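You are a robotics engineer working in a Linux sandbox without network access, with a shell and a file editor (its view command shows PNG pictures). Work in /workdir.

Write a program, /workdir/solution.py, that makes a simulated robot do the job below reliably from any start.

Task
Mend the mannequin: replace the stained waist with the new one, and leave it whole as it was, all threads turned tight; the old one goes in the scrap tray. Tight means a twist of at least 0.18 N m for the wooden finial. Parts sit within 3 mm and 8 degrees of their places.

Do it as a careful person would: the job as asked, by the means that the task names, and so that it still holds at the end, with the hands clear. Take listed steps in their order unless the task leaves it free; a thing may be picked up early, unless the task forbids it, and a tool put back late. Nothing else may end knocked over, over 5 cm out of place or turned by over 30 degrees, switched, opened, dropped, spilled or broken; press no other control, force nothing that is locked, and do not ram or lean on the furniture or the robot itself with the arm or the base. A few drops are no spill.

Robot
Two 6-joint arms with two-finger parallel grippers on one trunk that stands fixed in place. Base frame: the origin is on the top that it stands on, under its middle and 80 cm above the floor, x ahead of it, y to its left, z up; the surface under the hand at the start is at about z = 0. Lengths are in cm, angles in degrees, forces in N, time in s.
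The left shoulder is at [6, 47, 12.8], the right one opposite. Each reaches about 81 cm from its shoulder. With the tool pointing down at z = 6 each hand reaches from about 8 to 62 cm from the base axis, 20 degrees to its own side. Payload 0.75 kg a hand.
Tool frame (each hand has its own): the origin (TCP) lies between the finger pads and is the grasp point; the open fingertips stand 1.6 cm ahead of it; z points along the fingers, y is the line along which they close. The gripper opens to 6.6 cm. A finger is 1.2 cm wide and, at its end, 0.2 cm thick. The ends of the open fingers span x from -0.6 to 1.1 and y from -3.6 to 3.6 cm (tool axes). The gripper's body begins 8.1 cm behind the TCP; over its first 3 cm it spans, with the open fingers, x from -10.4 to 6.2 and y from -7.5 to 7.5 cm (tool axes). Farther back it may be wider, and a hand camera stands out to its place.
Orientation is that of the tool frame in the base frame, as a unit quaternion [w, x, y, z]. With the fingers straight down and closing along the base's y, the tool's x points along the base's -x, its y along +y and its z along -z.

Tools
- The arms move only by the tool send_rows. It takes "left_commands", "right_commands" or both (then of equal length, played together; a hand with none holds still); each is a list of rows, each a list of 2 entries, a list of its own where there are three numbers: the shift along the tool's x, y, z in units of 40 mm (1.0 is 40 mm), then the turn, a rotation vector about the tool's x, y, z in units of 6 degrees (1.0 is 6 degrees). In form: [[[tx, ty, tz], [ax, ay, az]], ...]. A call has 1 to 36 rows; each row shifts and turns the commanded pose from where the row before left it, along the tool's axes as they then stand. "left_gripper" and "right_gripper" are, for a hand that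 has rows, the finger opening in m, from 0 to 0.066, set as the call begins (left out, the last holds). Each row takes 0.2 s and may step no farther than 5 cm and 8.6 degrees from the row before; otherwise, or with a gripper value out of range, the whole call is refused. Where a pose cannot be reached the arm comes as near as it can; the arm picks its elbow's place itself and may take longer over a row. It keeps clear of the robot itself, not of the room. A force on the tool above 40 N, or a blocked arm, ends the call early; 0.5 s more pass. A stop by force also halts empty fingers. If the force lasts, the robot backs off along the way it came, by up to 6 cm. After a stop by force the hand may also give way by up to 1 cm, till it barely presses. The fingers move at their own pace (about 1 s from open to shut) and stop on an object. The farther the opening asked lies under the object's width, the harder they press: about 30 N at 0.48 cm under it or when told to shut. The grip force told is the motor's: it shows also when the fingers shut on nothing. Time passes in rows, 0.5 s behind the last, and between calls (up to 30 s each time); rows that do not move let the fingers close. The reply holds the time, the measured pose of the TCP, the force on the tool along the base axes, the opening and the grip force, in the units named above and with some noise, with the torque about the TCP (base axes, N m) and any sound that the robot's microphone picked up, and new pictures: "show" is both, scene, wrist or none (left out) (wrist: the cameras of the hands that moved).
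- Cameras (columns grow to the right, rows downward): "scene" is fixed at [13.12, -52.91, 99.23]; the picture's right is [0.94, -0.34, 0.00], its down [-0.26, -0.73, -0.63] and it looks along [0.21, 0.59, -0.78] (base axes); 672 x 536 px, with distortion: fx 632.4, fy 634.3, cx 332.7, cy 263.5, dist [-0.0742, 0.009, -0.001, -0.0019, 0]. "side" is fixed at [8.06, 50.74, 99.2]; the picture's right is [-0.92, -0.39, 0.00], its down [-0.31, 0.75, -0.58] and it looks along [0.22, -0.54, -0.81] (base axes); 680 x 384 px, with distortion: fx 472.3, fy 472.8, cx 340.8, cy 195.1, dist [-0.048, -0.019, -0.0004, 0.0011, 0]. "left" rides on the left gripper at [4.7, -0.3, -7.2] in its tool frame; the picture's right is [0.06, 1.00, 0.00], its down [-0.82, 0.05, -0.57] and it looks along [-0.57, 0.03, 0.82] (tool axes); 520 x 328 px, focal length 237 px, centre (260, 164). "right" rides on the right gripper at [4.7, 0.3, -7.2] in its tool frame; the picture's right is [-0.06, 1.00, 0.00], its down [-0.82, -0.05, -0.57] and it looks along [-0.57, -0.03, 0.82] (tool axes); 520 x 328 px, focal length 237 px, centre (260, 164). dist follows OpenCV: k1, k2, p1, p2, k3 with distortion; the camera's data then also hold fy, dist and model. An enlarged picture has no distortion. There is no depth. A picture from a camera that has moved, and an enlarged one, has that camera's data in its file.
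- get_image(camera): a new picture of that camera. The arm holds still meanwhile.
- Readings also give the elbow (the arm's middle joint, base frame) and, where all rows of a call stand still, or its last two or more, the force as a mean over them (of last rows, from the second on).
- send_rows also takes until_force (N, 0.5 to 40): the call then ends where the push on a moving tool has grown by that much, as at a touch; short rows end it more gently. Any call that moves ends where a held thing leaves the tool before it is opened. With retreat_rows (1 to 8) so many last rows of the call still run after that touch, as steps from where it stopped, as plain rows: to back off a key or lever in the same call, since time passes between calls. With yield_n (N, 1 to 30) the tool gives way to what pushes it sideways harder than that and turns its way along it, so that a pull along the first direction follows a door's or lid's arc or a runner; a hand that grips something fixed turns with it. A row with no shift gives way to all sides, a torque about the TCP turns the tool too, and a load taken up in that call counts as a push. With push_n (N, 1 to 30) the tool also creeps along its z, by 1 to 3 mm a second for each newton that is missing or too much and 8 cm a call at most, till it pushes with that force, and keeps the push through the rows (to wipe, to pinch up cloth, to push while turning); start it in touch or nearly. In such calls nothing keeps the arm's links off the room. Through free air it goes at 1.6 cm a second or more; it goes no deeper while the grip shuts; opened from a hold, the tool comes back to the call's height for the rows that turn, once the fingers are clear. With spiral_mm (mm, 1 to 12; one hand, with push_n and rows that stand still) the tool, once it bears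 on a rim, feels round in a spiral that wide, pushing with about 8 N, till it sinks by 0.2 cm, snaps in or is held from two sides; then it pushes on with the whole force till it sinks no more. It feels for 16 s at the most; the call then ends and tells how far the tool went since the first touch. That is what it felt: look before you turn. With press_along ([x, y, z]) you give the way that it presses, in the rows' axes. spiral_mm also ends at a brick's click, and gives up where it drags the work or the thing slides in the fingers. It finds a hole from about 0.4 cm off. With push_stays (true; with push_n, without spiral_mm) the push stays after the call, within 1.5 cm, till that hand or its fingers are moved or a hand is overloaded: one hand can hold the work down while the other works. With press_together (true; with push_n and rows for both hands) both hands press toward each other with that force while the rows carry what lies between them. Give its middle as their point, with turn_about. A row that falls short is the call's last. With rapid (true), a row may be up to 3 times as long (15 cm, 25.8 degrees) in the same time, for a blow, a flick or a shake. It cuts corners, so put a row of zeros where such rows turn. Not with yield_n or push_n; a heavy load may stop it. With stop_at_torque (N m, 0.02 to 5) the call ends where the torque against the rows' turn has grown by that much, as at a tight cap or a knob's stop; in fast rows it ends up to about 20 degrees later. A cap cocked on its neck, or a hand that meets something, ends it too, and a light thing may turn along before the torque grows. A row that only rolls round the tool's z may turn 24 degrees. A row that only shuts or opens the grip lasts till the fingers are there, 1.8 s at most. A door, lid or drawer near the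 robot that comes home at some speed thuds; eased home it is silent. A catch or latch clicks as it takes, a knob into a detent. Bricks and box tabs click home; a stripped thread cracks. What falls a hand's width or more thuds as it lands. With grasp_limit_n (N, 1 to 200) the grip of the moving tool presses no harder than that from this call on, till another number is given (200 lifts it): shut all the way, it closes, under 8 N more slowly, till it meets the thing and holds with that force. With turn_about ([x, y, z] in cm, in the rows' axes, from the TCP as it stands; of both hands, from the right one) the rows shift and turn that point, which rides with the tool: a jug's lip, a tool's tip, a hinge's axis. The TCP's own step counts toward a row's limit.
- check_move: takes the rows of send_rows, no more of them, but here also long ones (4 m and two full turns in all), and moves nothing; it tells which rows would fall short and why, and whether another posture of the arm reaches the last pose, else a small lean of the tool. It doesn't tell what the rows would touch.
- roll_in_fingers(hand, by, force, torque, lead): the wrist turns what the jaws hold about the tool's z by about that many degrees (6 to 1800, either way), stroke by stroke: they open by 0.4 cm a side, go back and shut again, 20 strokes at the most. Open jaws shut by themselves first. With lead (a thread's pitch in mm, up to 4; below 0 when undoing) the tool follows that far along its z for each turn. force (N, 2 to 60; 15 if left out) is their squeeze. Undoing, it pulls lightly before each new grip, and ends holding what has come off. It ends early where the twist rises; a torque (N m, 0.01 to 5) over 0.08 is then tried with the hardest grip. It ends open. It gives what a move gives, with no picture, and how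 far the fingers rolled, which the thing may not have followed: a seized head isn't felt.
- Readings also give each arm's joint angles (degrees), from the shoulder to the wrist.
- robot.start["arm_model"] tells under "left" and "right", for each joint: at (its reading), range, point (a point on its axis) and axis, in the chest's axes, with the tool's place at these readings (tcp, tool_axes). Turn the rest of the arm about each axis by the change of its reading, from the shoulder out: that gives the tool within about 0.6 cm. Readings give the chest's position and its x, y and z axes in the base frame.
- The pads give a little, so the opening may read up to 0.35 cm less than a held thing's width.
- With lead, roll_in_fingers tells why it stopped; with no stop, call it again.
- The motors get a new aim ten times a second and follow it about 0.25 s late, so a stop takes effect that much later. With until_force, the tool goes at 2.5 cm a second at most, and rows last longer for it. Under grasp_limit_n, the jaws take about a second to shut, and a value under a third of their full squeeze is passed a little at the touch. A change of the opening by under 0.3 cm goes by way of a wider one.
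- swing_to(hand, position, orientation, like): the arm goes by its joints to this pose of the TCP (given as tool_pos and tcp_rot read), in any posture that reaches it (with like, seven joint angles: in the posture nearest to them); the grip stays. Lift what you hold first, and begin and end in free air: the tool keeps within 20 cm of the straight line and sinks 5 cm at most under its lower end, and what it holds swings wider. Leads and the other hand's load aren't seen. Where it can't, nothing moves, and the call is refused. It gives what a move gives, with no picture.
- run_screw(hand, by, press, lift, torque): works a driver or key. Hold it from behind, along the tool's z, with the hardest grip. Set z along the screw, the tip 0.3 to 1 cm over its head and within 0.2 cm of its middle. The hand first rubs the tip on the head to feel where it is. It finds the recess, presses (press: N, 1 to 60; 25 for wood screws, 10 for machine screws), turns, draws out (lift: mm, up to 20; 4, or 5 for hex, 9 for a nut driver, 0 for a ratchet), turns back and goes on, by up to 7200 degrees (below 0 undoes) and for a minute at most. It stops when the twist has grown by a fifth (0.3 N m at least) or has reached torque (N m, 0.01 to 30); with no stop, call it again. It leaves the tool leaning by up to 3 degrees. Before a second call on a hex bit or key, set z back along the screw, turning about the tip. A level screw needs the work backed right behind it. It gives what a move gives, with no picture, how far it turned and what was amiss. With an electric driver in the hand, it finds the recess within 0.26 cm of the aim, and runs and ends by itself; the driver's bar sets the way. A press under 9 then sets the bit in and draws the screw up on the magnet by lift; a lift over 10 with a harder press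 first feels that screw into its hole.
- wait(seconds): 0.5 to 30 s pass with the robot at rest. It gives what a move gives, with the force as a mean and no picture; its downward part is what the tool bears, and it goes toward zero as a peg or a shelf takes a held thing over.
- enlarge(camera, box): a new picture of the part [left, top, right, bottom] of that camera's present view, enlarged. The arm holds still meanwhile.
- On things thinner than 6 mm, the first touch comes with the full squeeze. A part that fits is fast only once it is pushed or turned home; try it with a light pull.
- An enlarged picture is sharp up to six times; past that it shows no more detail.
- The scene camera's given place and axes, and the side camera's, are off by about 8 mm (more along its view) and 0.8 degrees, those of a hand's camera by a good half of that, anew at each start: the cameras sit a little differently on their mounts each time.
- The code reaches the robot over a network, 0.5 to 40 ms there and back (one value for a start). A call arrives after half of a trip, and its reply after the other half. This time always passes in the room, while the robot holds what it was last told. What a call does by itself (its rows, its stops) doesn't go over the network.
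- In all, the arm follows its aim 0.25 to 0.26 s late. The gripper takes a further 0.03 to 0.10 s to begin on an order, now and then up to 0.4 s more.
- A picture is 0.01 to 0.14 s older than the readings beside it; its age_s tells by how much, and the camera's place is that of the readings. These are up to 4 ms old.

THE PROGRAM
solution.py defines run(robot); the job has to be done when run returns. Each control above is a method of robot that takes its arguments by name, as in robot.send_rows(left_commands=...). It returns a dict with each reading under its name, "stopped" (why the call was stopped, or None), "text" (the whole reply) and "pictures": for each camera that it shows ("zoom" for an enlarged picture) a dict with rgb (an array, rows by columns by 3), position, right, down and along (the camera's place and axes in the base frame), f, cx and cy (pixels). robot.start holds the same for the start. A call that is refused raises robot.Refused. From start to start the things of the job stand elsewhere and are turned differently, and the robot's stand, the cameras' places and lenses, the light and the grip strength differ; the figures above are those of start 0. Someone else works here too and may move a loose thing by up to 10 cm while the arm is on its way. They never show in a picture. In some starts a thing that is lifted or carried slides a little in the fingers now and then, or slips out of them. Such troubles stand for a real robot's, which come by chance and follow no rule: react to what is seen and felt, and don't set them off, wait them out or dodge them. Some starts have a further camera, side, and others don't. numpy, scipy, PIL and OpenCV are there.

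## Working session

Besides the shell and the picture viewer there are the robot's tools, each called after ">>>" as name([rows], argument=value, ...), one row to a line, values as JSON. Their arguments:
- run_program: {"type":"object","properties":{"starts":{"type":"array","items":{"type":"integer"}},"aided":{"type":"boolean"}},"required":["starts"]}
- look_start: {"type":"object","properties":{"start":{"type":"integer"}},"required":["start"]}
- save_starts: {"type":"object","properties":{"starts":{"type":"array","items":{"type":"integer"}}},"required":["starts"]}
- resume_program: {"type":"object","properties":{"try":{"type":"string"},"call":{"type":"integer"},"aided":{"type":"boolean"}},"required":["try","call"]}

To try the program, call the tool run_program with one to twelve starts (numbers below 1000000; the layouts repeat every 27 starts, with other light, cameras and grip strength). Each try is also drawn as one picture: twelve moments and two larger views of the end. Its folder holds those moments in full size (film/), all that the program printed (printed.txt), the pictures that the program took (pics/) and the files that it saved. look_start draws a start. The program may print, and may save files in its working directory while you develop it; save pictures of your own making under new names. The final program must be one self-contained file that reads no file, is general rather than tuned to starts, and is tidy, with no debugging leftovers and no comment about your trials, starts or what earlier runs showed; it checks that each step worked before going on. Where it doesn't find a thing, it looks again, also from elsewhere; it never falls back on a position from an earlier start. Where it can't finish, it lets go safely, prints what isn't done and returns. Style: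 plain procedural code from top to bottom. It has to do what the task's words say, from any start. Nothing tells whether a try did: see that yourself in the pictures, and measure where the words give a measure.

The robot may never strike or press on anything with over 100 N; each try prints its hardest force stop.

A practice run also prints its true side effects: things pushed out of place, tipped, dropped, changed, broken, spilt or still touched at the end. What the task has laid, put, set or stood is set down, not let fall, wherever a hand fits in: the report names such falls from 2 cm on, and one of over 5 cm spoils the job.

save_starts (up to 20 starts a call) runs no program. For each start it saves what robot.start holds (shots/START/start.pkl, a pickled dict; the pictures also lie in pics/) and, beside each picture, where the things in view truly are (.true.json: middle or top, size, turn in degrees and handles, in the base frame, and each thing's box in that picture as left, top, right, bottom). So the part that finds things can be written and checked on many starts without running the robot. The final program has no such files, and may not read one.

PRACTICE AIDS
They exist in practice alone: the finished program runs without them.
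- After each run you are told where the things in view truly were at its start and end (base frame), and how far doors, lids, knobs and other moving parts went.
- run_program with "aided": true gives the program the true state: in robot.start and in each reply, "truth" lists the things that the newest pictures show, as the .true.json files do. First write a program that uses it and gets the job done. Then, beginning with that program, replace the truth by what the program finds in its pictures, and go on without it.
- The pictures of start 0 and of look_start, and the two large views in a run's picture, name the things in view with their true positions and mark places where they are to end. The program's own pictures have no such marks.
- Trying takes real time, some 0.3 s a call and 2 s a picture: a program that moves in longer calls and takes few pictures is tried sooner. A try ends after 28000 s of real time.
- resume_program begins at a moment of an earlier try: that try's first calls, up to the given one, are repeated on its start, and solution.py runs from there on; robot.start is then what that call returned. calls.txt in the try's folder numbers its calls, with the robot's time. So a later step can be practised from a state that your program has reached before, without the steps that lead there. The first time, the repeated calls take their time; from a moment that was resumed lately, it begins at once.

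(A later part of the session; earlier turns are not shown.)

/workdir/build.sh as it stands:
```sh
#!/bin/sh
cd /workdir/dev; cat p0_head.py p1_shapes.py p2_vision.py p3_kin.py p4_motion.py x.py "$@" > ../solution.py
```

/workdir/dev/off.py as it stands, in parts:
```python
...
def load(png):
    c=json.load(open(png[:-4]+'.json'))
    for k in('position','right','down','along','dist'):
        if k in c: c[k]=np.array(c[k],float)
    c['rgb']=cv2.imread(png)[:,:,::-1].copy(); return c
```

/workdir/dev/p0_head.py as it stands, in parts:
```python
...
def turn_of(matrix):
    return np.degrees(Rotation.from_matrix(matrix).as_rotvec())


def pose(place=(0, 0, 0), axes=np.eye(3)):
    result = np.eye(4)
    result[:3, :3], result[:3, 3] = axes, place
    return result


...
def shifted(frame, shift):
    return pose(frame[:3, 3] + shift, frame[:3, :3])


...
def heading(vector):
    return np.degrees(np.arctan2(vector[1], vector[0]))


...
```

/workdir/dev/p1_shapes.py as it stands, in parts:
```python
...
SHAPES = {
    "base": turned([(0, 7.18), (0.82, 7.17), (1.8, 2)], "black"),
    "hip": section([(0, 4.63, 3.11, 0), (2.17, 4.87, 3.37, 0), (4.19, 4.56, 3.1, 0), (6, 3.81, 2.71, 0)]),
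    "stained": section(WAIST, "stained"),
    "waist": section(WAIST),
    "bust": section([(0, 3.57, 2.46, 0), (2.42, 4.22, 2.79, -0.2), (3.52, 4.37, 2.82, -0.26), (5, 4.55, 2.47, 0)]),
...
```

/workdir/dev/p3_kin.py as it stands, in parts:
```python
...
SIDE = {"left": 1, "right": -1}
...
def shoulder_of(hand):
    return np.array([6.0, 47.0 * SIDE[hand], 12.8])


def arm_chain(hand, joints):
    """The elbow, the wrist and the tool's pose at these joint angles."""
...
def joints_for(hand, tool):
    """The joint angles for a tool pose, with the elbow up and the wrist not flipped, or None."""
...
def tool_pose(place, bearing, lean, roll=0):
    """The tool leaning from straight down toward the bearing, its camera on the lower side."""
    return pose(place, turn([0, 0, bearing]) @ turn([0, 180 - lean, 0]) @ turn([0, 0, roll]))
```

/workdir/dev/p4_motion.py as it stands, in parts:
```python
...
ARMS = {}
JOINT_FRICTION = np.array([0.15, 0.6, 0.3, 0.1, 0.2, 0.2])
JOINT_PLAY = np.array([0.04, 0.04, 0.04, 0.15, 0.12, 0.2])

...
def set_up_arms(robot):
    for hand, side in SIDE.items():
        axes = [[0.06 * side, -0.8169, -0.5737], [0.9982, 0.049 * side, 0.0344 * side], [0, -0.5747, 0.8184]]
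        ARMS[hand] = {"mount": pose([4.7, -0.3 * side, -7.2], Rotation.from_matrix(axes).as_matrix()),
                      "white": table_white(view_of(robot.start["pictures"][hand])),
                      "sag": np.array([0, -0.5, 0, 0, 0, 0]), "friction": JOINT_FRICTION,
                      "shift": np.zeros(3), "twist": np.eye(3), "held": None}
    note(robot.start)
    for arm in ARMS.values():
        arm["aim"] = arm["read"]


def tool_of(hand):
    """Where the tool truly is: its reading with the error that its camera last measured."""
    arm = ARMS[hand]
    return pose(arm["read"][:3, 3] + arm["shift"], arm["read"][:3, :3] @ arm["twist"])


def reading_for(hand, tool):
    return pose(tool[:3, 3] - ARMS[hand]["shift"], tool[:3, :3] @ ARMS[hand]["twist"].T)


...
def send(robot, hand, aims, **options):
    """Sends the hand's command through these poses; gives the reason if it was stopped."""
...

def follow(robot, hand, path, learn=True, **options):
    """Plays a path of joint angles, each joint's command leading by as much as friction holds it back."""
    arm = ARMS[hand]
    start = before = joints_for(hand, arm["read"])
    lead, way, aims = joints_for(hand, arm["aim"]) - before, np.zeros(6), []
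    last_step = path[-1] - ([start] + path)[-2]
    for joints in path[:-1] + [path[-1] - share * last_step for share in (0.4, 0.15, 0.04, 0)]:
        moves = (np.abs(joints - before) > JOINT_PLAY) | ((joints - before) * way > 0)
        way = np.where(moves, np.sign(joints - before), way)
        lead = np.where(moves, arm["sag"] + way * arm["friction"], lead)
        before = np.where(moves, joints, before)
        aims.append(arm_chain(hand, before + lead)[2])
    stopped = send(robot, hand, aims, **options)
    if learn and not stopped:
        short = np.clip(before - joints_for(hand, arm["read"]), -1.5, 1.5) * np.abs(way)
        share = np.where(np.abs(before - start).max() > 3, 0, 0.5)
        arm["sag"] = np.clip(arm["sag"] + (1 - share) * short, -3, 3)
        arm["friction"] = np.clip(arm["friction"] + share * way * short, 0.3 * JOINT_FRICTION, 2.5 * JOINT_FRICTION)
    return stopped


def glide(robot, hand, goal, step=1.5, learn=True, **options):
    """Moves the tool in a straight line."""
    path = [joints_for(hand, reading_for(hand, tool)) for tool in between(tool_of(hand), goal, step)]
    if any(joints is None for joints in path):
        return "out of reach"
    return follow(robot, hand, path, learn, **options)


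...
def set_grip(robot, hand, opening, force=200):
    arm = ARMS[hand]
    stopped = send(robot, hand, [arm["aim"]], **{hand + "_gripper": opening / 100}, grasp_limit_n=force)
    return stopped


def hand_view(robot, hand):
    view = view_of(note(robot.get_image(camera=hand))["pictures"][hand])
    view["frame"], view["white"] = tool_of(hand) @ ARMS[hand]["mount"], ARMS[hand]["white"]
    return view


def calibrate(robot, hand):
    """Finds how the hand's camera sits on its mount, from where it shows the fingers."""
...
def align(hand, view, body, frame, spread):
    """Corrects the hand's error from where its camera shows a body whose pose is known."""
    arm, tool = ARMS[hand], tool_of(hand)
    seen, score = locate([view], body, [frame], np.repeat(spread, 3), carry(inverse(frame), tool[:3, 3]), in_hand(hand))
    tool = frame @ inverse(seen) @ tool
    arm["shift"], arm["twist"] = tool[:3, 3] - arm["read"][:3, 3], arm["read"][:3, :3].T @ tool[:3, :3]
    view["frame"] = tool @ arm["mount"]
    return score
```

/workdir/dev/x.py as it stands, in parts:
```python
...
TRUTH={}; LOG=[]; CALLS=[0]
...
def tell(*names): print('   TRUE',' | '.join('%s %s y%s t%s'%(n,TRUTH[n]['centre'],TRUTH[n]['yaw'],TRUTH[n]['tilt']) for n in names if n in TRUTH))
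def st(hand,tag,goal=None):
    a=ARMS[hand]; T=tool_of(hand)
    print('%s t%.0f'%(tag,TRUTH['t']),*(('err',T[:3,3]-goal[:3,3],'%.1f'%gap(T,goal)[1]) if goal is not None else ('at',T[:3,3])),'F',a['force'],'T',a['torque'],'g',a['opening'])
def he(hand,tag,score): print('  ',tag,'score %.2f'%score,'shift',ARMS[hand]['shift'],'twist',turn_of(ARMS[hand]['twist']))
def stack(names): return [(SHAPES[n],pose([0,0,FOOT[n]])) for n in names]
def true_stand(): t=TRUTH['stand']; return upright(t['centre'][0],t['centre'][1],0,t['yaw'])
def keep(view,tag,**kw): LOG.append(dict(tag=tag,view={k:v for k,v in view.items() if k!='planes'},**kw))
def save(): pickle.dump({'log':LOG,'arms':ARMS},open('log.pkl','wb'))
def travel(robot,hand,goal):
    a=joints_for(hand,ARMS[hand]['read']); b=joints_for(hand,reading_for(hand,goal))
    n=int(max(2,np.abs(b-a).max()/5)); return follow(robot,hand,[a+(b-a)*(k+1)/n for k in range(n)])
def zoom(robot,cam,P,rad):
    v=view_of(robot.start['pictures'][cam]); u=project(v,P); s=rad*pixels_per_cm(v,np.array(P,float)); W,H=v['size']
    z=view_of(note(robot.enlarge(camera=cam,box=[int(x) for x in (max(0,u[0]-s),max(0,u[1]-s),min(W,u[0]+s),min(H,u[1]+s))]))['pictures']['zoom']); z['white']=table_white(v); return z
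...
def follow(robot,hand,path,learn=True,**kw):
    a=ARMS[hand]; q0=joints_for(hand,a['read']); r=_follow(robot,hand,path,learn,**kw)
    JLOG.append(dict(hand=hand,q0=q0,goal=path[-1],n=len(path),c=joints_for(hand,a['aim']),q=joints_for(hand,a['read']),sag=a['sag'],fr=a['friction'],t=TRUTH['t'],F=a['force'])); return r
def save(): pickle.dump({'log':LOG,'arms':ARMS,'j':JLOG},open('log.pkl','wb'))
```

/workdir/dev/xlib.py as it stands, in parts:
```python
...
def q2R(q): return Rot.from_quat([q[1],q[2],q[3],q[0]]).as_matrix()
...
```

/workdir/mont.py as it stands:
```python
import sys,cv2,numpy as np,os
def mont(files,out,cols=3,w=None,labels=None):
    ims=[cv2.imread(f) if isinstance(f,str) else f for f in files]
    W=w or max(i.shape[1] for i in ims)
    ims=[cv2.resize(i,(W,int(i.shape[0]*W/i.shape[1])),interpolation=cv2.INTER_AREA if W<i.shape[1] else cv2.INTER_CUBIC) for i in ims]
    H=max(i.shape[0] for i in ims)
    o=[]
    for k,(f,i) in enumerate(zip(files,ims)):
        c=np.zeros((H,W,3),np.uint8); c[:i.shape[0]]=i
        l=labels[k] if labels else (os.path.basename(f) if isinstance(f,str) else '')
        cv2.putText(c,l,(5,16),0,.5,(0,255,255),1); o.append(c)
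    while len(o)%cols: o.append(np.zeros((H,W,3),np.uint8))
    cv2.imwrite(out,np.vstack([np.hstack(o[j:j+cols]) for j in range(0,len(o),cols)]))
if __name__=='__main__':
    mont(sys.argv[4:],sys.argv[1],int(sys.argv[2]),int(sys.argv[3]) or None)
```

```bash
cd /workdir; python3 - <<'E'
import sys,pickle
exec(open('dev/p0_head.py').read());exec(open('dev/p3_kin.py').read());exec(open('dev/xlib.py').read())
np.set_printoptions(precision=3, suppress=True, linewidth=200,floatmode='fixed',sign=' ')
L=pickle.load(open('runs/008_start0/log.pkl','rb'))
R=[x for x in L if 't' in x[1]]
for h,sg in (('left',[-1,1,1,-1,1,-1]),('right',1)):
    E=[]
    for tag,r,pc,cmd in R[1:]:
        q=np.delete(r[h+'_joint angles'],2)*sg; T=arm_chain(h,q)[2]
        E.append(np.r_[np.array(r[h+'_tool_pos'])-T[:3,3],turn_of(q2R(r[h+'_tcp_rot'])@T[:3,:3].T)])
    E=np.array(E); print(h,E.mean(0),E.std(0))
print(R[5][1]['left_tcp_rot'],R[5][1]['left_joint angles'],R[5][1]['left_tool_pos'],R[5][1]['left_elbow'],R[5][1]['chest position'])
print(L[0][1]['arm_model']['right'])
print(L[0][2]['right'])
import glob
E=[]
for i in range(29):
    s=pickle.load(open(f'shots/{i}/start.pkl','rb')); h='right'
    q=np.delete(s[h+'_joint angles'],2); T=arm_chain(h,q)[2]
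    E.append(np.r_[np.array(s[h+'_tool_pos'])-T[:3,3],turn_of(q2R(s[h+'_tcp_rot'])@T[:3,:3].T),q])
E=np.array(E); print(E.mean(0),'\n',E.std(0))
E
```

```text
left [ 0.005 -0.003  0.027 -0.048  0.000  0.080] [ 0.019  0.023  0.025  0.054  0.060  0.045]
right [ 0.004 -0.017  0.025  0.051  0.039 -0.045] [ 0.022  0.021  0.027  0.056  0.059  0.069]
[-0.003, 0.607, 0.794, 0.003] [33.7, 0.1, 0.0, 91.4, -0.4, 88.9, -41.1] [35.9, 27.18, 22.08] [11.0, 43.69, 42.8] [-0.0, -0.01, 12.8]
{'at': [-0.06, -19.08, 0.0, 90.93, -0.08, 108.95, -0.18], 'range': [[-175.0, 175.0], [-104.0, 70.0], [0.0, 0.0], [2.0, 178.0], [-175.0, 175.0], [-105.0, 126.0], [-175.0, 175.0]], 'point': [[6.0, -47.0, -4.8], [6.0, -47.0, 0.0], [6.0, -47.0, 0.0], [1.82, -47.0, 30.3], [20.82, -47.02, 36.53], [30.33, -47.02, 39.65], [30.18, -47.04, 29.18]], 'axis': [[0.0, 0.0, 1.0], [0.001, 1.0, 0.0], [0.0, 0.0, 0.0], [0.001, 1.0, 0.0], [0.9502, -0.001, 0.3116], [0.0015, 1.0, -0.0013], [-0.0138, -0.0013, -0.9999]], 'slides': [False, False, False, False, False, False, False], 'tcp': [30.06, -47.05, 19.68], 'tool_axes': [[-0.9999, -0.0009, 0.013], [-0.0009, 1.0, -0.0013], [-0.013, -0.0013, -0.9999]]}
{'position': array([ 25.410, -46.810,  39.570]), 'right': array([ 0.057,  0.998, -0.001]), 'down': array([ 0.824, -0.047,  0.565]), 'along': array([ 0.564, -0.033, -0.825]), 'f': 236.7, 'cx': 260.0, 'cy': 164.0, 'age_s': 0.034}
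[  0.004  -0.004   0.032  -0.003  -0.070  -0.049   0.041 -19.103  90.883  -0.052 108.907  -0.076] 
 [ 0.016  0.017  0.022  0.027  0.059  0.047  0.077  0.018  0.038  0.093  0.045  0.136]
```

```bash
cd /workdir; cat > dev/e6.py <<'E'
def run(robot):
    set_up_arms(robot); h='left'; arm=ARMS[h]
    T=tool_pose([24,8,32],-95,45); travel(robot,h,T); c=joints_for(h,arm['aim']); out=[]
    def go(cs,tag):
        send(robot,h,[arm_chain(h,x)[2] for x in cs]); out.append((tag,TRUTH['t'],cs[-1].copy(),joints_for(h,arm['read'])))
    go([c]*3,'rest')
    for j in range(5):
        for d in [.2]*7+[-.2]*11+[0]:
            c=c+d*np.eye(6)[j]; go([c],'j%d'%j)
    A=np.array([.6,1.2,.9,.8,.8,.6]); g=np.random.default_rng(1); c0=c.copy()
    for mode,pat in (('d1',[1,-.85,.7,-.55,.4,-.25,.1,0]),('d2',[1,1,-.8,-.8,.6,.6,-.4,-.4,.2,.2,0]),('d3',[1.6,-1.3,1,-.7,.4,-.15,0]),('plain',[0,0])):
        for k in range(8):
            c=c0+g.normal(size=6)*.4; go([c+A*p for p in pat],mode)
    for k in range(8):
        c=c0+g.normal(size=6)*.4; go([c-A*p for p in (2,2,1.5,1.1,.7,.4,.2,0)],'uni')
    pickle.dump(out,open('o.pkl','wb'))
E
./build.sh e6.py; python3 -c "import solution"
```

```text
(no output)
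```

>>> run_program(starts=[9], aided=true)

```text
start 9: the program ran to its end; ended at 154 s after 137 calls; force stops 0; side effects: none; picture: runs/011_start9/film.png
truly, at the start (base frame, cm): mannequin stand middle [22.2, -4.6, 13.0], turned -95.0 degrees; hip section middle [22.2, -4.6, 7.8], turned -95.0 degrees; waist middle [37.1, -12.0, 2.0], turned -84.0 degrees; bust section middle [22.0, -4.6, 17.3], turned -95.0 degrees; shoulder section middle [22.2, -4.6, 21.2], turned -95.0 degrees; neck section middle [22.2, -4.6, 23.7], turned -95.0 degrees; wooden finial middle [22.2, -4.6, 26.5], turned -95.0 degrees; stained waist middle [22.2, -4.6, 12.8], turned -95.0 degrees; scrap tray top [34.9, 17.4, 0.4], turned -90.0 degrees; yellow tailor chalk middle [37.6, -56.2, 0.4], turned -70.0 degrees; green tape measure middle [25.6, -61.0, 0.2], its own corners [[21.7, -54.7, 0.0], [27.1, -51.8, 0.0], [25.3, -52.3, 0.0], [19.9, -55.3, 0.0]], 97% lying open; curved ruler middle [47.7, 42.6, 0.1], turned -97.0 degrees; pattern weight middle [38.0, -68.0, 2.0], turned -90.0 degrees; spare part board middle [35.5, -24.8, 0.7], turned -83.0 degrees; scrap tray middle [34.9, 17.4, 1.5], turned -90.0 degrees; pattern weight middle [40.0, -76.5, 2.0], turned -90.0 degrees
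truly, at the end (base frame, cm): mannequin stand middle [22.2, -4.6, 13.0], turned -95.0 degrees; hip section middle [22.2, -4.6, 7.8], turned -95.0 degrees; waist middle [37.1, -12.0, 2.0], turned -84.0 degrees; bust section middle [22.0, -4.6, 17.3], turned -95.0 degrees; shoulder section middle [22.2, -4.6, 21.2], turned -95.0 degrees; neck section middle [22.2, -4.6, 23.7], turned -95.0 degrees; wooden finial middle [22.2, -4.6, 26.5], turned -95.0 degrees; stained waist middle [22.2, -4.6, 12.8], turned -95.0 degrees; scrap tray top [34.9, 17.4, 0.4], turned -90.0 degrees; yellow tailor chalk middle [37.6, -56.2, 0.4], turned -70.0 degrees; green tape measure middle [25.6, -61.0, 0.2], its own corners [[21.7, -54.7, 0.0], [27.1, -51.8, 0.0], [25.3, -52.3, 0.0], [19.9, -55.3, 0.0]], 97% lying open; scrap tray middle [34.9, 17.4, 1.5], turned -90.0 degrees; pattern weight middle [38.0, -68.0, 2.0], turned -90.0 degrees; spare part board middle [35.5, -24.8, 0.7], turned -83.0 degrees; pattern weight middle [40.0, -76.5, 2.0], turned -90.0 degrees
```

```bash
cd /workdir; python3 - <<'E'
import pickle,numpy as np
np.set_printoptions(precision=2, suppress=True, linewidth=220,floatmode='fixed',sign=' ')
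o=pickle.load(open('runs/011_start9/o.pkl','rb')); print(o[0][3],o[0][2]-o[0][3])
for j in range(5):
    r=[x for x in o if x[0]=='j%d'%j]; q=np.array([x[3] for x in r]); c=np.array([x[2] for x in r])
    print(j,'lag',(c-q)[:,j]); print('   others ptp',np.ptp(q,axis=0))
for m in('d1','d2','d3','plain','uni'):
    r=[x for x in o if x[0]==m]; l=np.array([x[2]-x[3] for x in r]); print(m,l.mean(0),l.std(0))
E
```

```text
[-52.72  -7.91  92.79 -31.60  63.17  48.97] [ 0.23 -0.21  0.38 -0.99 -0.22  0.38]
0 lag [ 0.38  0.51  0.41  0.39  0.58  0.56  0.42  0.22  0.07  0.13  0.17 -0.04  0.10  0.08  0.25  0.35  0.30  0.23  0.23]
   others ptp [ 2.02  0.16  0.32  0.64  0.37  0.68]
1 lag [-0.11  0.04  0.15  0.21  0.15  0.30  0.04 -0.28 -0.52 -0.62 -0.87 -0.96 -0.85 -0.97 -1.12 -1.06 -0.98 -1.06 -1.04]
   others ptp [ 0.18  1.28  0.20  0.36  0.39  0.88]
2 lag [ 0.14 -0.15 -0.44 -0.36 -0.24 -0.34 -0.20 -0.34 -0.46 -0.73 -0.64 -0.67 -0.74 -0.65 -0.70 -0.63 -0.80 -0.61 -0.67]
   others ptp [ 0.11  0.60  1.79  0.32  0.51  0.51]
3 lag [-0.77 -0.83 -0.90 -0.70 -1.15 -0.90 -0.70 -0.91 -1.12 -0.81 -1.23 -1.14 -1.24 -1.29 -1.04 -1.25 -1.18 -0.89 -0.78]
   others ptp [ 0.13  0.09  0.55  2.17  0.68  0.55]
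4 lag [ 0.53  0.20  0.32 -0.08  0.20  0.37  0.15  0.32  0.12 -0.08 -0.31 -0.39 -0.16 -0.37 -0.61 -0.20 -0.40  0.02 -0.00]
   others ptp [ 0.20  0.13  0.23  0.51  2.07  0.59]
d1 [ 0.35 -0.41 -0.44 -0.77  0.09  0.13] [ 0.06  0.08  0.14  0.12  0.12  0.15]
d2 [ 0.51 -0.35 -0.22 -1.04 -0.15  0.51] [ 0.07  0.15  0.15  0.17  0.17  0.20]
d3 [ 0.38 -0.22 -0.06 -0.90 -0.10  0.40] [ 0.14  0.16  0.21  0.12  0.15  0.12]
plain [ 0.51  0.15 -0.21 -1.06 -0.02  0.53] [ 0.12  0.12  0.28  0.27  0.14  0.26]
uni [ 0.55  0.26  0.18 -0.76  0.19  0.51] [ 0.08  0.11  0.10  0.19  0.16  0.18]
```

```bash
cd /workdir; python3 - <<'E'
import pickle,numpy as np
exec(open('dev/p0_head.py').read());exec(open('dev/p3_kin.py').read())
np.set_printoptions(precision=2, suppress=True, linewidth=220,floatmode='fixed',sign=' ')
o=pickle.load(open('runs/011_start9/o.pkl','rb'))
r=[x for x in o if x[0]=='j0']
for x in r:
    q=x[3].copy(); q[0]=r[0][3][0]; T=arm_chain('left',q)[2]; T0=arm_chain('left',r[0][3])[2]
    print(x[1],x[2]-x[3],T[:3,3]-T0[:3,3],turn_of(T[:3,:3]@T0[:3,:3].T))
for m in('d1','d2','d3','plain','uni'):
    r=[x for x in o if x[0]==m]; l=np.array([arm_chain('left',x[3])[2][:3,3]-arm_chain('left',x[2])[2][:3,3] for x in r]); print(m,l.mean(0),l.std(0))
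E
```

```text
6.8 [ 0.38 -0.22  0.33 -0.73 -0.25 -0.01] [ 0.00  0.00  0.00] [ 0.00  0.00  0.00]
7.5 [ 0.51 -0.26  0.31 -0.78 -0.30  0.20] [ 0.00  0.01 -0.05] [ 0.11  0.16  0.13]
8.2 [ 0.41 -0.19  0.30 -1.00 -0.04  0.41] [ 0.10  0.01 -0.00] [ 0.03 -0.03  0.43]
8.9 [ 0.39 -0.25  0.32 -0.70 -0.12  0.05] [ 0.03 -0.04  0.00] [-0.08  0.02  0.11]
9.6 [ 0.58 -0.22  0.25 -0.78 -0.04  0.28] [ 0.05 -0.02 -0.03] [-0.04  0.11  0.32]
10.3 [ 0.56 -0.24  0.30 -0.88 -0.08  0.46] [ 0.07 -0.01 -0.03] [ 0.04  0.16  0.43]
11.1 [ 0.42 -0.25  0.28 -0.86 -0.23  0.24] [ 0.03  0.02 -0.07] [ 0.14  0.11  0.20]
11.8 [ 0.22 -0.25  0.26 -0.85 -0.22  0.23] [ 0.03  0.02 -0.08] [ 0.14  0.11  0.20]
12.5 [ 0.07 -0.23  0.22 -0.88 -0.17  0.27] [ 0.04  0.02 -0.09] [ 0.14  0.11  0.25]
13.2 [ 0.13 -0.27  0.25 -0.84 -0.14  0.41] [ 0.05 -0.00 -0.09] [ 0.11  0.23  0.37]
13.9 [ 0.17 -0.18  0.07 -0.69  0.07  0.10] [ 0.03 -0.01 -0.09] [-0.07  0.08  0.24]
14.6 [-0.04 -0.22  0.01 -0.54  0.03  0.03] [-0.01 -0.03 -0.14] [-0.07  0.23  0.16]
15.3 [ 0.10 -0.26  0.03 -0.55  0.07  0.19] [ 0.01 -0.05 -0.15] [-0.06  0.32  0.29]
16.1 [ 0.08 -0.27  0.09 -0.87 -0.27  0.29] [ 0.00  0.05 -0.23] [ 0.34  0.29  0.22]
16.9 [ 0.25 -0.27  0.07 -1.02 -0.26  0.43] [ 0.04  0.08 -0.26] [ 0.45  0.27  0.33]
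17.6 [ 0.35 -0.34  0.14 -1.18 -0.26  0.67] [ 0.10  0.07 -0.29] [ 0.56  0.31  0.52]
18.4 [ 0.30 -0.24  0.06 -1.17 -0.14  0.53] [ 0.09  0.08 -0.25] [ 0.44  0.15  0.48]
19.1 [ 0.23 -0.30  0.05 -0.94 -0.13  0.50] [ 0.05  0.03 -0.26] [ 0.35  0.34  0.44]
19.8 [ 0.23 -0.30  0.05 -0.94 -0.13  0.50] [ 0.05  0.03 -0.26] [ 0.35  0.34  0.44]
d1 [-0.01 -0.07 -0.72] [ 0.02  0.06  0.06]
d2 [-0.12 -0.05 -0.61] [ 0.05  0.07  0.08]
d3 [-0.05 -0.03 -0.37] [ 0.12  0.07  0.06]
plain [-0.17  0.07 -0.22] [ 0.07  0.06  0.23]
uni [-0.20 -0.04  0.23] [ 0.04  0.05  0.06]
```

```bash
cd /workdir; python3 - <<'E'
s=open('dev/p4_motion.py').read()
a=s.index('def follow'); b=s.index('def glide')
s=s[:a]+'''def follow(robot, hand, path, learn=True, **options):
    """Plays a path of joint angles, each joint's command leading by as much as friction holds it back."""
    arm = ARMS[hand]
    angles = np.array([joints_for(hand, arm["read"])] + path)
    steps = np.diff(angles, axis=0)
    travelled = np.abs(angles[1:] - angles[np.maximum(np.arange(len(steps)) - 2, 0)])
    leads = arm["sag"] + JOINT_FRICTION * np.sign(steps) * np.clip(travelled / JOINT_PLAY, 0, 1)
    commands = list(angles[1:] + leads)
    commands[-1:] = [commands[-1] - share * steps[-1] for share in (0.4, 0.15, 0.04, 0)]
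    stopped = send(robot, hand, [arm_chain(hand, command)[2] for command in commands], **options)
    if learn and not stopped:
        arm["sag"] = np.clip(arm["sag"] + 0.7 * (path[-1] - joints_for(hand, arm["read"])), -3, 3)
    return stopped


'''+s[b:]
s=s.replace(''', "friction": JOINT_FRICTION,''',',')
s=s.replace('''JOINT_FRICTION = np.array([0.15, 0.6, 0.3, 0.1, 0.2, 0.2])
JOINT_PLAY = np.array([0.04, 0.04, 0.04, 0.15, 0.12, 0.2])''','''JOINT_FRICTION = np.array([0.15, 0.6, 0.3, 0.15, 0.25, 0.15])
JOINT_PLAY = np.array([0.15, 0.12, 0.2, 0.5, 0.4, 0.5])''')
s=s.replace('arm["read"][:3, :3] @ arm["twist"])','arm["twist"] @ arm["read"][:3, :3])')
s=s.replace('tool[:3, :3] @ ARMS[hand]["twist"].T)','ARMS[hand]["twist"].T @ tool[:3, :3])')
s=s.replace('arm["read"][:3, :3].T @ tool[:3, :3]\n    view','tool[:3, :3] @ arm["read"][:3, :3].T\n    view')
open('dev/p4_motion.py','w').write(s)
s=open('dev/x.py').read().replace("fr=a['friction'],","")
s+='''
def pad(place,bearing,lean): return tool_pose(place,bearing,lean)@pose([-.3,0,-1.1])
def err(hand,G): return (tool_of(hand)[:3,3]-G[:3,3]).round(2).tolist()
'''
open('dev/x.py','w').write(s)
E
cat > dev/e7.py <<'E'
def run(robot):
    set_up_arms(robot); M=true_stand(); names=["base","hip","stained","bust","shoulder","neck","finial"]
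    h='right' if M[1,3]<0 else 'left'; arm=ARMS[h]; sd=SIDE[h]
    travel(robot,h,tool_pose([24,38*sd,32],-25*sd,0)); print('cal',calibrate(robot,h),arm['mount'][:3,3])
    rad=heading(M[:3,3]-shoulder_of(h)); rise=0
    def at(b,back=0): return pad(M[:3,3]+[0,0,25.9+rise],rad+b,20)@pose([0,0,-back])
    def look(sp,tag):
        v=hand_view(robot,h); body=stack(names[:-1])+[(SHAPES['finial'],pose([0,0,24.8+rise]))]; s=align(h,v,body,M,sp); keep(v,tag,M=M,read=arm['read'],true=tool_of(h),hand=h,score=s,truth=dict(TRUTH),opening=arm['opening']); return s
    def arc(b0,b1,**kw):
        n=int(np.ceil(abs(b1-b0)/7)); return follow(robot,h,[joints_for(h,reading_for(h,at(b0+(b1-b0)*(k+1)/n))) for k in range(n)],**kw)
    travel(robot,h,at(0,6)); he(h,'look',look((1,3),'far'))
    for back in (3.5,1.5,0):
        glide(robot,h,at(0,back),1); print('  ',err(h,at(0,back)))
        if back!=1.5: he(h,'look',look((.3,1),'near'))
    H=55
    arc(0,H); print('  ',err(h,at(H))); he(h,'look',look((.3,1),'end+')); 
    set_grip(robot,h,4.6)
    arc(H,-H); print('  ',err(h,at(-H))); he(h,'look',look((.3,1),'end-')); zs=[]
    for k in range(45):
        e0=err(h,at(-H))
        if np.linalg.norm(e0)>.15: glide(robot,h,at(-H))
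        e1=err(h,at(-H)); set_grip(robot,h,0,200 if k==0 else 10); g=arm['opening']; T0=arm['torque'][2]
        if k==0:
            for j in range(5): arc(-H+4*j,-H+4*j+4,learn=False); hand_view(robot,h); print('    Tz',arm['torque'][2],TRUTH['stand']['yaw'],TRUTH['finial']['yaw'],TRUTH['stand']['tilt'])
            r=arc(-H+20,H,learn=False)
        else: r=arc(-H,H,learn=False)
        e2=err(h,at(H)); g2=arm['opening']; T1=arm['torque'][2]
        v=hand_view(robot,h); keep(v,'held',M=M,truth=dict(TRUTH)); f=TRUTH['finial']; s=TRUTH['stand']
        print(k,'t%.0f'%TRUTH['t'],e0,e1,e2,'g',g,g2,'Tz',T0,T1,'fin',f['centre'][2],f['yaw'],f['tilt'],'stand',s['centre'][:2],s['yaw'],s['tilt'])
        zs.append(f['centre'][2]-TRUTH['neck']['centre'][2]-2.8)
        if zs[-1]>1.25 or (k>6 and zs[-1]<=zs[-6]) or r: break
        rise=max(0,np.mean(zs[-2:])); set_grip(robot,h,4.6); arc(H,-H)
        if k%4==0:
            hand_view(robot,h); M=true_stand(); look((.3,1),'again')
    G=shifted(at(H),[0,0,1.]); glide(robot,h,G,.3,learn=False); st(h,'pull',G); hand_view(robot,h); tell('stand','finial')
    zoom(robot,'scene',M[:3,3]+[0,0,25],4)
    save()
E
./build.sh e7.py; python3 -c "import solution"
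```

```text
(no output)
```

>>> run_program(starts=[0,5], aided=true)

```text
start 0: the program ran to its end; ended at 329 s after 169 calls; force stops 0; side effects: none; picture: runs/012_start0/film.png
truly, at the start (base frame, cm): mannequin stand middle [32.0, -4.0, 13.0], turned -90.0 degrees; hip section middle [32.0, -4.0, 7.8], turned -90.0 degrees; waist middle [48.0, -23.3, 2.0], turned 91.0 degrees; bust section middle [31.8, -4.0, 17.3], turned -90.0 degrees; shoulder section middle [32.0, -4.0, 21.2], turned -90.0 degrees; neck section middle [32.0, -4.0, 23.7], turned -90.0 degrees; wooden finial middle [32.0, -4.0, 26.5], turned -90.0 degrees; stained waist middle [32.0, -4.0, 12.8], turned -90.0 degrees; scrap tray top [36.0, 18.0, 0.4], turned -90.0 degrees; yellow tailor chalk middle [37.6, -56.2, 0.4], turned -70.0 degrees; green tape measure middle [25.6, -61.0, 0.2], its own corners [[21.7, -54.7, 0.0], [27.1, -51.8, 0.0], [25.3, -52.3, 0.0], [19.9, -55.3, 0.0]], 97% lying open; curved ruler middle [47.7, 42.6, 0.1], turned -97.0 degrees; pattern weight middle [38.0, -68.0, 2.0], turned -90.0 degrees; spare part board middle [36.0, -25.0, 0.7], turned -90.0 degrees; scrap tray middle [36.0, 18.0, 1.5], turned -90.0 degrees; pattern weight middle [40.0, -76.5, 2.0], turned -90.0 degrees
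truly, at the end (base frame, cm): mannequin stand middle [32.0, -4.0, 13.0], turned -90.0 degrees; hip section middle [32.0, -4.0, 7.8], turned -90.0 degrees; waist middle [48.0, -23.3, 2.0], turned 91.0 degrees; bust section middle [31.7, -4.0, 17.3], turned -90.0 degrees; shoulder section middle [32.0, -4.0, 21.2], turned -90.0 degrees; neck section middle [32.0, -4.0, 23.7], turned -90.0 degrees; wooden finial middle [33.9, -14.1, 1.5], turned -116.0 degrees; stained waist middle [32.0, -4.0, 12.8], turned -90.0 degrees; scrap tray top [36.0, 18.0, 0.4], turned -90.0 degrees; curved ruler middle [47.7, 42.6, 0.1], turned -97.0 degrees; spare part board middle [36.0, -25.0, 0.7], turned -90.0 degrees; scrap tray middle [36.0, 18.0, 1.5], turned -90.0 degrees; mannequin leaflet middle [67.2, -4.0, 13.3], turned -90.0 degrees
.08] [-0.08, 0.03, -0.32] g 2.77 2.75 Tz -0.09 -0.16 fin 26.8 151.0 0 stand [32.0, -4.0] -90.0 0
9 t144 [-0.15, -0.19, 0.09] [-0.09, -0.11, 0.04] [-0.25, 0.27, -0.17] g 2.79 2.77 Tz 0.09 -0.14 fin 26.8 -99.0 0 stand [32.0, -4.0] -90.0 0
10 t157 [0.04, 0.14, -0.1] [0.07, 0.12, -0.06] [-0.2, 0.22, -0.21] g 2.82 2.75 Tz -0.12 -0.14 fin 26.8 7.0 0 stand [32.0, -4.0] -90.0 0
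11 t169 [-0.06, -0.01, 0.07] [-0.06, -0.01, 0.07] [-0.18, 0.12, -0.04] g 2.79 2.79 Tz 0.07 -0.11 fin 26.8 116.0 0 stand [32.0, -4.0] -90.0 0
12 t180 [0.03, -0.04, 0.05] [0.03, -0.04, 0.05] [-0.21, 0.17, -0.01] g 2.79 2.79 Tz 0.07 -0.1 fin 26.9 -136.0 0 stand [32.0, -4.0] -90.0 0
13 t193 [-0.04, 0.07, -0.1] [-0.04, 0.07, -0.1] [-0.23, 0.25, -0.23] g 2.77 2.75 Tz -0.03 -0.14 fin 26.9 -29.0 0 stand [32.0, -4.0] -90.0 0
14 t204 [0.03, 0.01, 0.06] [0.03, 0.01, 0.06] [-0.16, 0.11, -0.05] g 2.79 2.79 Tz -0.03 -0.08 fin 26.9 77.0 0 stand [32.0, -4.0] -90.0 0
15 t217 [-0.04, -0.11, -0.1] [-0.0, -0.01, 0.09] [-0.23, 0.18, -0.23] g 2.75 2.75 Tz 0.01 -0.12 fin 27.0 -173.0 0 stand [32.0, -4.0] -90.0 0
16 t229 [-0.02, -0.01, -0.11] [-0.02, -0.01, -0.11] [-0.21, 0.21, -0.21] g 2.77 2.75 Tz -0.06 -0.13 fin 27.0 -65.0 0 stand [32.0, -4.0] -90.0 0
17 t242 [-0.09, 0.04, 0.01] [-0.09, 0.04, 0.01] [-0.2, 0.1, -0.04] g 2.79 2.79 Tz 0.09 -0.11 fin 27.0 44.0 0 stand [32.0, -4.0] -90.0 0
18 t253 [0.01, -0.02, 0.04] [0.01, -0.02, 0.04] [-0.21, 0.11, -0.04] g 2.79 2.79 Tz 0.0 -0.15 fin 27.1 154.0 0 stand [32.0, -4.0] -90.0 0
19 t265 [0.03, 0.09, -0.03] [0.03, 0.09, -0.03] [-0.27, 0.29, -0.16] g 2.82 2.75 Tz -0.12 -0.12 fin 27.1 -102.0 0 stand [32.0, -4.0] -90.0 0
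20 t276 [-0.01, 0.07, 0.05] [-0.01, 0.07, 0.05] [-0.2, 0.14, 0.19] g 2.79 2.73 Tz 0.01 -0.09 fin 27.4 9.0 6 stand [32.0, -4.0] -90.0 0
21 t289 [-0.02, 0.04, 0.07] [-0.02, 0.04, 0.07] [-0.18, 0.13, 0.22] g 2.82 2.82 Tz -0.07 -0.12 fin 27.3 123.0 1 stand [32.0, -4.0] -90.0 0
22 t300 [-0.08, 0.1, 0.0] [-0.08, 0.1, 0.0] [-0.22, 0.13, 0.19] g 2.86 2.86 Tz 0.05 -0.07 fin 27.5 -122.0 1 stand [32.0, -4.0] -90.0 0
23 t313 [-0.15, 0.1, -0.02] [0.01, 0.22, -0.15] [0.03, -0.1, 0.36] g 2.84 2.84 Tz 0.01 -0.09 fin 27.7 -7.0 5 stand [32.0, -4.0] -90.0 0
   >> heard: thud
24 t328 [-0.01, -0.22, 0.03] [0.11, 0.1, 0.1] [-0.11, -0.05, 0.25] g 0.0 0.0 Tz 0.02 -0.09 fin 1.5 -116.0 90 stand [32.0, -4.0] -90.0 0
pull t329 err [-0.07  0.01  0.17] 0.4 F [ -9.3 -11.3  -8.4] T [ 0.15 -0.17 -0.03] g 0.0
   TRUE stand [32.0, -4.0, 13.0] y-90.0 t0 | finial [33.9, -14.1, 1.5] y-116.0 t90

start 5: the program ran to its end; ended at 322 s after 166 calls; force stops 0; side effects: df finial is still touched; picture: runs/012_start5/film.png
truly, at the start (base frame, cm): mannequin stand middle [32.0, 1.0, 13.0], turned -90.0 degrees; hip section middle [32.0, 1.0, 7.8], turned -90.0 degrees; waist middle [48.8, -14.9, 2.0], turned 21.0 degrees; bust section middle [31.8, 1.0, 17.3], turned -90.0 degrees; shoulder section middle [32.0, 1.0, 21.2], turned -90.0 degrees; neck section middle [32.0, 1.0, 23.7], turned -90.0 degrees; wooden finial middle [32.0, 1.0, 26.5], turned -90.0 degrees; stained waist middle [32.0, 1.0, 12.8], turned -90.0 degrees; scrap tray top [36.0, 23.0, 0.4], turned -90.0 degrees; yellow tailor chalk middle [37.6, -51.2, 0.4], turned -70.0 degrees; green tape measure middle [25.6, -56.0, 0.2], its own corners [[21.7, -49.7, 0.0], [27.1, -46.8, 0.0], [25.3, -47.3, 0.0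], [19.9, -50.3, 0.0]], 97% lying open; curved ruler middle [47.7, 47.6, 0.1], turned -97.0 degrees; pattern weight middle [38.0, -63.0, 2.0], turned -90.0 degrees; scrap tray middle [36.0, 23.0, 1.5], turned -90.0 degrees; pattern weight middle [40.0, -71.5, 2.0], turned -90.0 degrees; spare part board middle [36.0, -20.0, 0.7], turned -90.0 degrees
truly, at the end (base frame, cm): mannequin stand middle [32.0, 1.1, 13.0], turned -90.0 degrees; hip section middle [32.0, 1.1, 7.8], turned -89.0 degrees; waist middle [48.8, -14.9, 2.0], turned 21.0 degrees; bust section middle [31.8, 1.1, 17.3], turned -89.0 degrees; shoulder section middle [32.0, 1.1, 21.2], turned -89.0 degrees; neck section middle [32.0, 1.1, 23.7], turned -89.0 degrees; wooden finial middle [31.9, 0.9, 27.7], turned -5.0 degrees; stained waist middle [32.0, 1.1, 12.8], turned -89.0 degrees; scrap tray top [36.0, 23.0, 0.4], turned -90.0 degrees; yellow tailor chalk middle [37.6, -51.2, 0.4], turned -70.0 degrees; green tape measure middle [25.6, -56.0, 0.2], its own corners [[21.7, -49.7, 0.0], [27.1, -46.8, 0.0], [25.3, -47.3, 0.0], [19.9, -50.3, 0.0]], 97% lying open; spare part board middle [36.0, -20.0, 0.7], turned -90.0 degrees; scrap tray middle [36.0, 23.0, 1.5], turned -90.0 degrees; pattern weight middle [38.0, -63.0, 2.0], turned -90.0 degrees; mannequin leaflet middle [67.2, 1.0, 13.3], turned -90.0 degrees; pattern weight middle [40.0, -71.5, 2.0], turned -90.0 degrees
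and [32.0, 1.0] -90.0 0
7 t121 [-0.01, -0.01, 0.09] [-0.01, -0.01, 0.09] [0.22, 0.13, 0.45] g 2.77 2.77 Tz 0.02 -0.15 fin 26.7 67.0 0 stand [32.0, 1.0] -90.0 0
8 t132 [-0.03, -0.03, 0.06] [-0.03, -0.03, 0.06] [0.33, 0.11, 0.27] g 2.77 2.71 Tz 0.12 -0.15 fin 26.8 175.0 0 stand [32.0, 1.0] -90.0 0
9 t144 [0.02, -0.07, 0.01] [0.02, -0.07, 0.01] [0.28, 0.15, 0.23] g 2.77 2.74 Tz 0.07 -0.05 fin 26.8 -78.0 0 stand [32.0, 1.0] -90.0 0
10 t158 [-0.05, -0.06, -0.14] [0.12, -0.07, -0.41] [0.2, 0.14, 0.23] g 2.71 2.71 Tz 0.05 -0.16 fin 26.8 31.0 0 stand [32.0, 1.0] -90.0 0
11 t171 [0.07, -0.01, 0.27] [-0.07, -0.04, -0.64] [0.18, 0.14, -0.06] g 2.74 2.71 Tz 0.13 -0.13 fin 26.8 138.0 0 stand [32.0, 1.0] -90.0 0
12 t184 [0.05, 0.1, 0.45] [0.07, -0.16, -0.1] [0.34, 0.15, 0.18] g 2.71 2.71 Tz 0.06 -0.15 fin 26.9 -114.0 0 stand [32.0, 1.0] -90.0 0
13 t197 [-0.13, 0.11, 0.23] [-0.01, -0.1, 0.07] [0.29, 0.17, 0.11] g 2.71 2.71 Tz 0.11 -0.15 fin 26.9 -6.0 0 stand [32.0, 1.0] -90.0 0
14 t209 [0.12, 0.06, 0.04] [0.12, 0.06, 0.04] [0.21, 0.16, 0.05] g 2.71 2.71 Tz 0.08 -0.14 fin 26.9 102.0 0 stand [32.0, 1.1] -90.0 0
15 t221 [-0.01, 0.1, 0.03] [-0.01, 0.1, 0.03] [0.21, 0.17, 0.19] g 2.77 2.71 Tz 0.02 -0.19 fin 27.0 -150.0 0 stand [32.0, 1.1] -90.0 0
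16 t232 [-0.01, 0.01, -0.09] [-0.01, 0.01, -0.09] [0.24, 0.16, 0.25] g 2.74 2.71 Tz 0.07 -0.14 fin 27.0 -41.0 0 stand [32.0, 1.1] -90.0 0
17 t245 [0.07, -0.04, -0.04] [0.07, -0.04, -0.04] [0.32, 0.12, 0.19] g 2.71 2.71 Tz 0.04 -0.14 fin 27.0 66.0 0 stand [32.0, 1.1] -90.0 0
18 t257 [-0.06, -0.06, 0.07] [-0.06, -0.06, 0.07] [0.23, 0.15, 0.23] g 2.77 2.71 Tz 0.09 -0.15 fin 27.1 174.0 0 stand [32.0, 1.1] -90.0 0
19 t268 [0.07, 0.05, 0.05] [0.07, 0.05, 0.05] [0.15, 0.1, 0.22] g 2.77 2.71 Tz 0.11 -0.13 fin 27.1 -77.0 0 stand [32.0, 1.1] -90.0 0
20 t280 [-0.04, -0.07, -0.1] [-0.04, -0.07, -0.1] [0.21, 0.13, 0.21] g 2.74 2.71 Tz 0.02 -0.13 fin 27.1 32.0 0 stand [32.0, 1.1] -90.0 0
21 t294 [0.1, 0.11, 0.03] [-0.02, -0.06, 0.05] [0.2, 0.13, 0.21] g 2.74 2.71 Tz 0.05 -0.12 fin 27.1 139.0 1 stand [32.0, 1.1] -90.0 0
22 t308 [-0.0, 0.13, 0.12] [0.01, -0.01, 0.07] [0.27, 0.14, 0.14] g 2.71 2.71 Tz -0.05 -0.11 fin 27.1 -113.0 1 stand [32.0, 1.1] -90.0 0
23 t320 [0.01, -0.01, -0.1] [0.01, -0.01, -0.1] [0.32, 0.11, 0.23] g 2.74 2.71 Tz 0.02 -0.09 fin 27.1 -5.0 0 stand [32.0, 1.1] -90.0 0
pull t322 err [ 0.21 -0.03 -0.16] 0.6 F [-4.8 12.  -6.5] T [-0.21 -0.1  -0.09] g 2.71
   TRUE stand [32.0, 1.1, 13.0] y-90.0 t0 | finial [31.9, 0.9, 27.7] y-5.0 t1
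```

```bash
cd /workdir; head -20 runs/012_start0/printed.txt | cut -c1-170;  head -17 runs/012_start5/printed.txt | cut -c1-170; python3 mont.py v/a.png 3 520 $(ls runs/012_start0/pics/*zoom.png runs/012_start5/pics/*zoom.png) $(ls runs/012_start5/pics/*_right.png runs/012_start5/pics/*_left.png| sort | sed -n '4p;6p;9p;$p')
```

```text
cal 0.9657810662637759 [ 5.11  0.42 -7.6 ]
   look score 0.59 shift [ 0.03 -0.99  0.2 ] twist [-0.39  2.24 -2.71]
   [0.06, 0.07, -0.3]
   look score 0.60 shift [ 0.05 -0.96  0.15] twist [-0.25  2.27 -2.76]
   [0.1, -0.08, 0.19]
   [0.07, -0.06, 0.05]
   look score 0.60 shift [ 0.09 -0.88  0.12] twist [-0.26  2.31 -2.85]
   [0.05, -0.01, -0.13]
   look score 0.59 shift [ 0.21 -0.83  0.25] twist [-1.56  2.35 -2.39]
   [-0.11, -0.02, -0.19]
   look score 0.63 shift [ 0.15 -0.78  0.09] twist [ 0.32  2.25 -3.27]
    Tz -0.22 -90.0 -88.0 0
    Tz -0.16 -90.0 -84.0 0
    Tz -0.11 -90.0 -80.0 0
    Tz -0.17 -90.0 -77.0 0
    Tz -0.17 -90.0 -73.0 0
0 t34 [-0.17, 0.02, -0.35] [-0.01, 0.04, -0.01] [-0.08, 0.1, -0.11] g 2.79 2.77 Tz -0.03 -0.07 fin 26.5 17.0 0 stand [32.0, -4.0] -90.0 0
1 t46 [-0.06, 0.02, -0.03] [-0.06, 0.02, -0.03] [-0.13, 0.06, -0.24] g 2.84 2.82 Tz -0.09 -0.08 fin 26.5 122.0 0 stand [32.0, -4.0] -90.0 0
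2 t58 [0.05, 0.03, -0.11] [0.05, 0.03, -0.11] [-0.08, 0.03, -0.21] g 2.84 2.77 Tz 0.09 -0.08 fin 26.6 -135.0 0 stand [32.0, -4.0] -90.0 0
3 t70 [0.02, -0.11, -0.03] [0.02, -0.11, -0.03] [-0.14, 0.13, -0.11] g 2.79 2.79 Tz 0.05 -0.03 fin 26.6 -25.0 0 stand [32.0, -4.0] -90.0 0
cal 0.9270462183873488 [ 5.24 -0.48 -6.69]
   look score 0.53 shift [0.2  1.4  0.37] twist [0.61 3.03 0.14]
   [0.05, -0.05, -0.39]
   look score 0.56 shift [0.2  1.35 0.29] twist [0.69 2.68 0.02]
   [0.07, -0.05, -0.22]
   [-0.01, 0.02, 0.03]
   look score 0.58 shift [0.29 1.26 0.19] twist [0.69 2.85 0.18]
   [-0.1, -0.1, 0.08]
   look score 0.50 shift [0.22 1.12 0.16] twist [0.84 2.72 0.75]
   [0.15, 0.12, 0.1]
   look score 0.48 shift [0.5  1.31 0.49] twist [0.7  2.96 0.02]
    Tz -0.36 -90.0 -87.0 0
    Tz -0.28 -90.0 -83.0 0
    Tz -0.2 -90.0 -79.0 0
    Tz -0.14 -90.0 -74.0 0
    Tz -0.14 -90.0 -70.0 0
0 t34 [0.43, 0.3, 0.43] [-0.02, -0.19, -0.31] [0.38, 0.19, 0.19] g 2.77 2.74 Tz -0.11 -0.15 fin 26.5 24.0 0 stand [32.0, 1.0] -90.0 0
```

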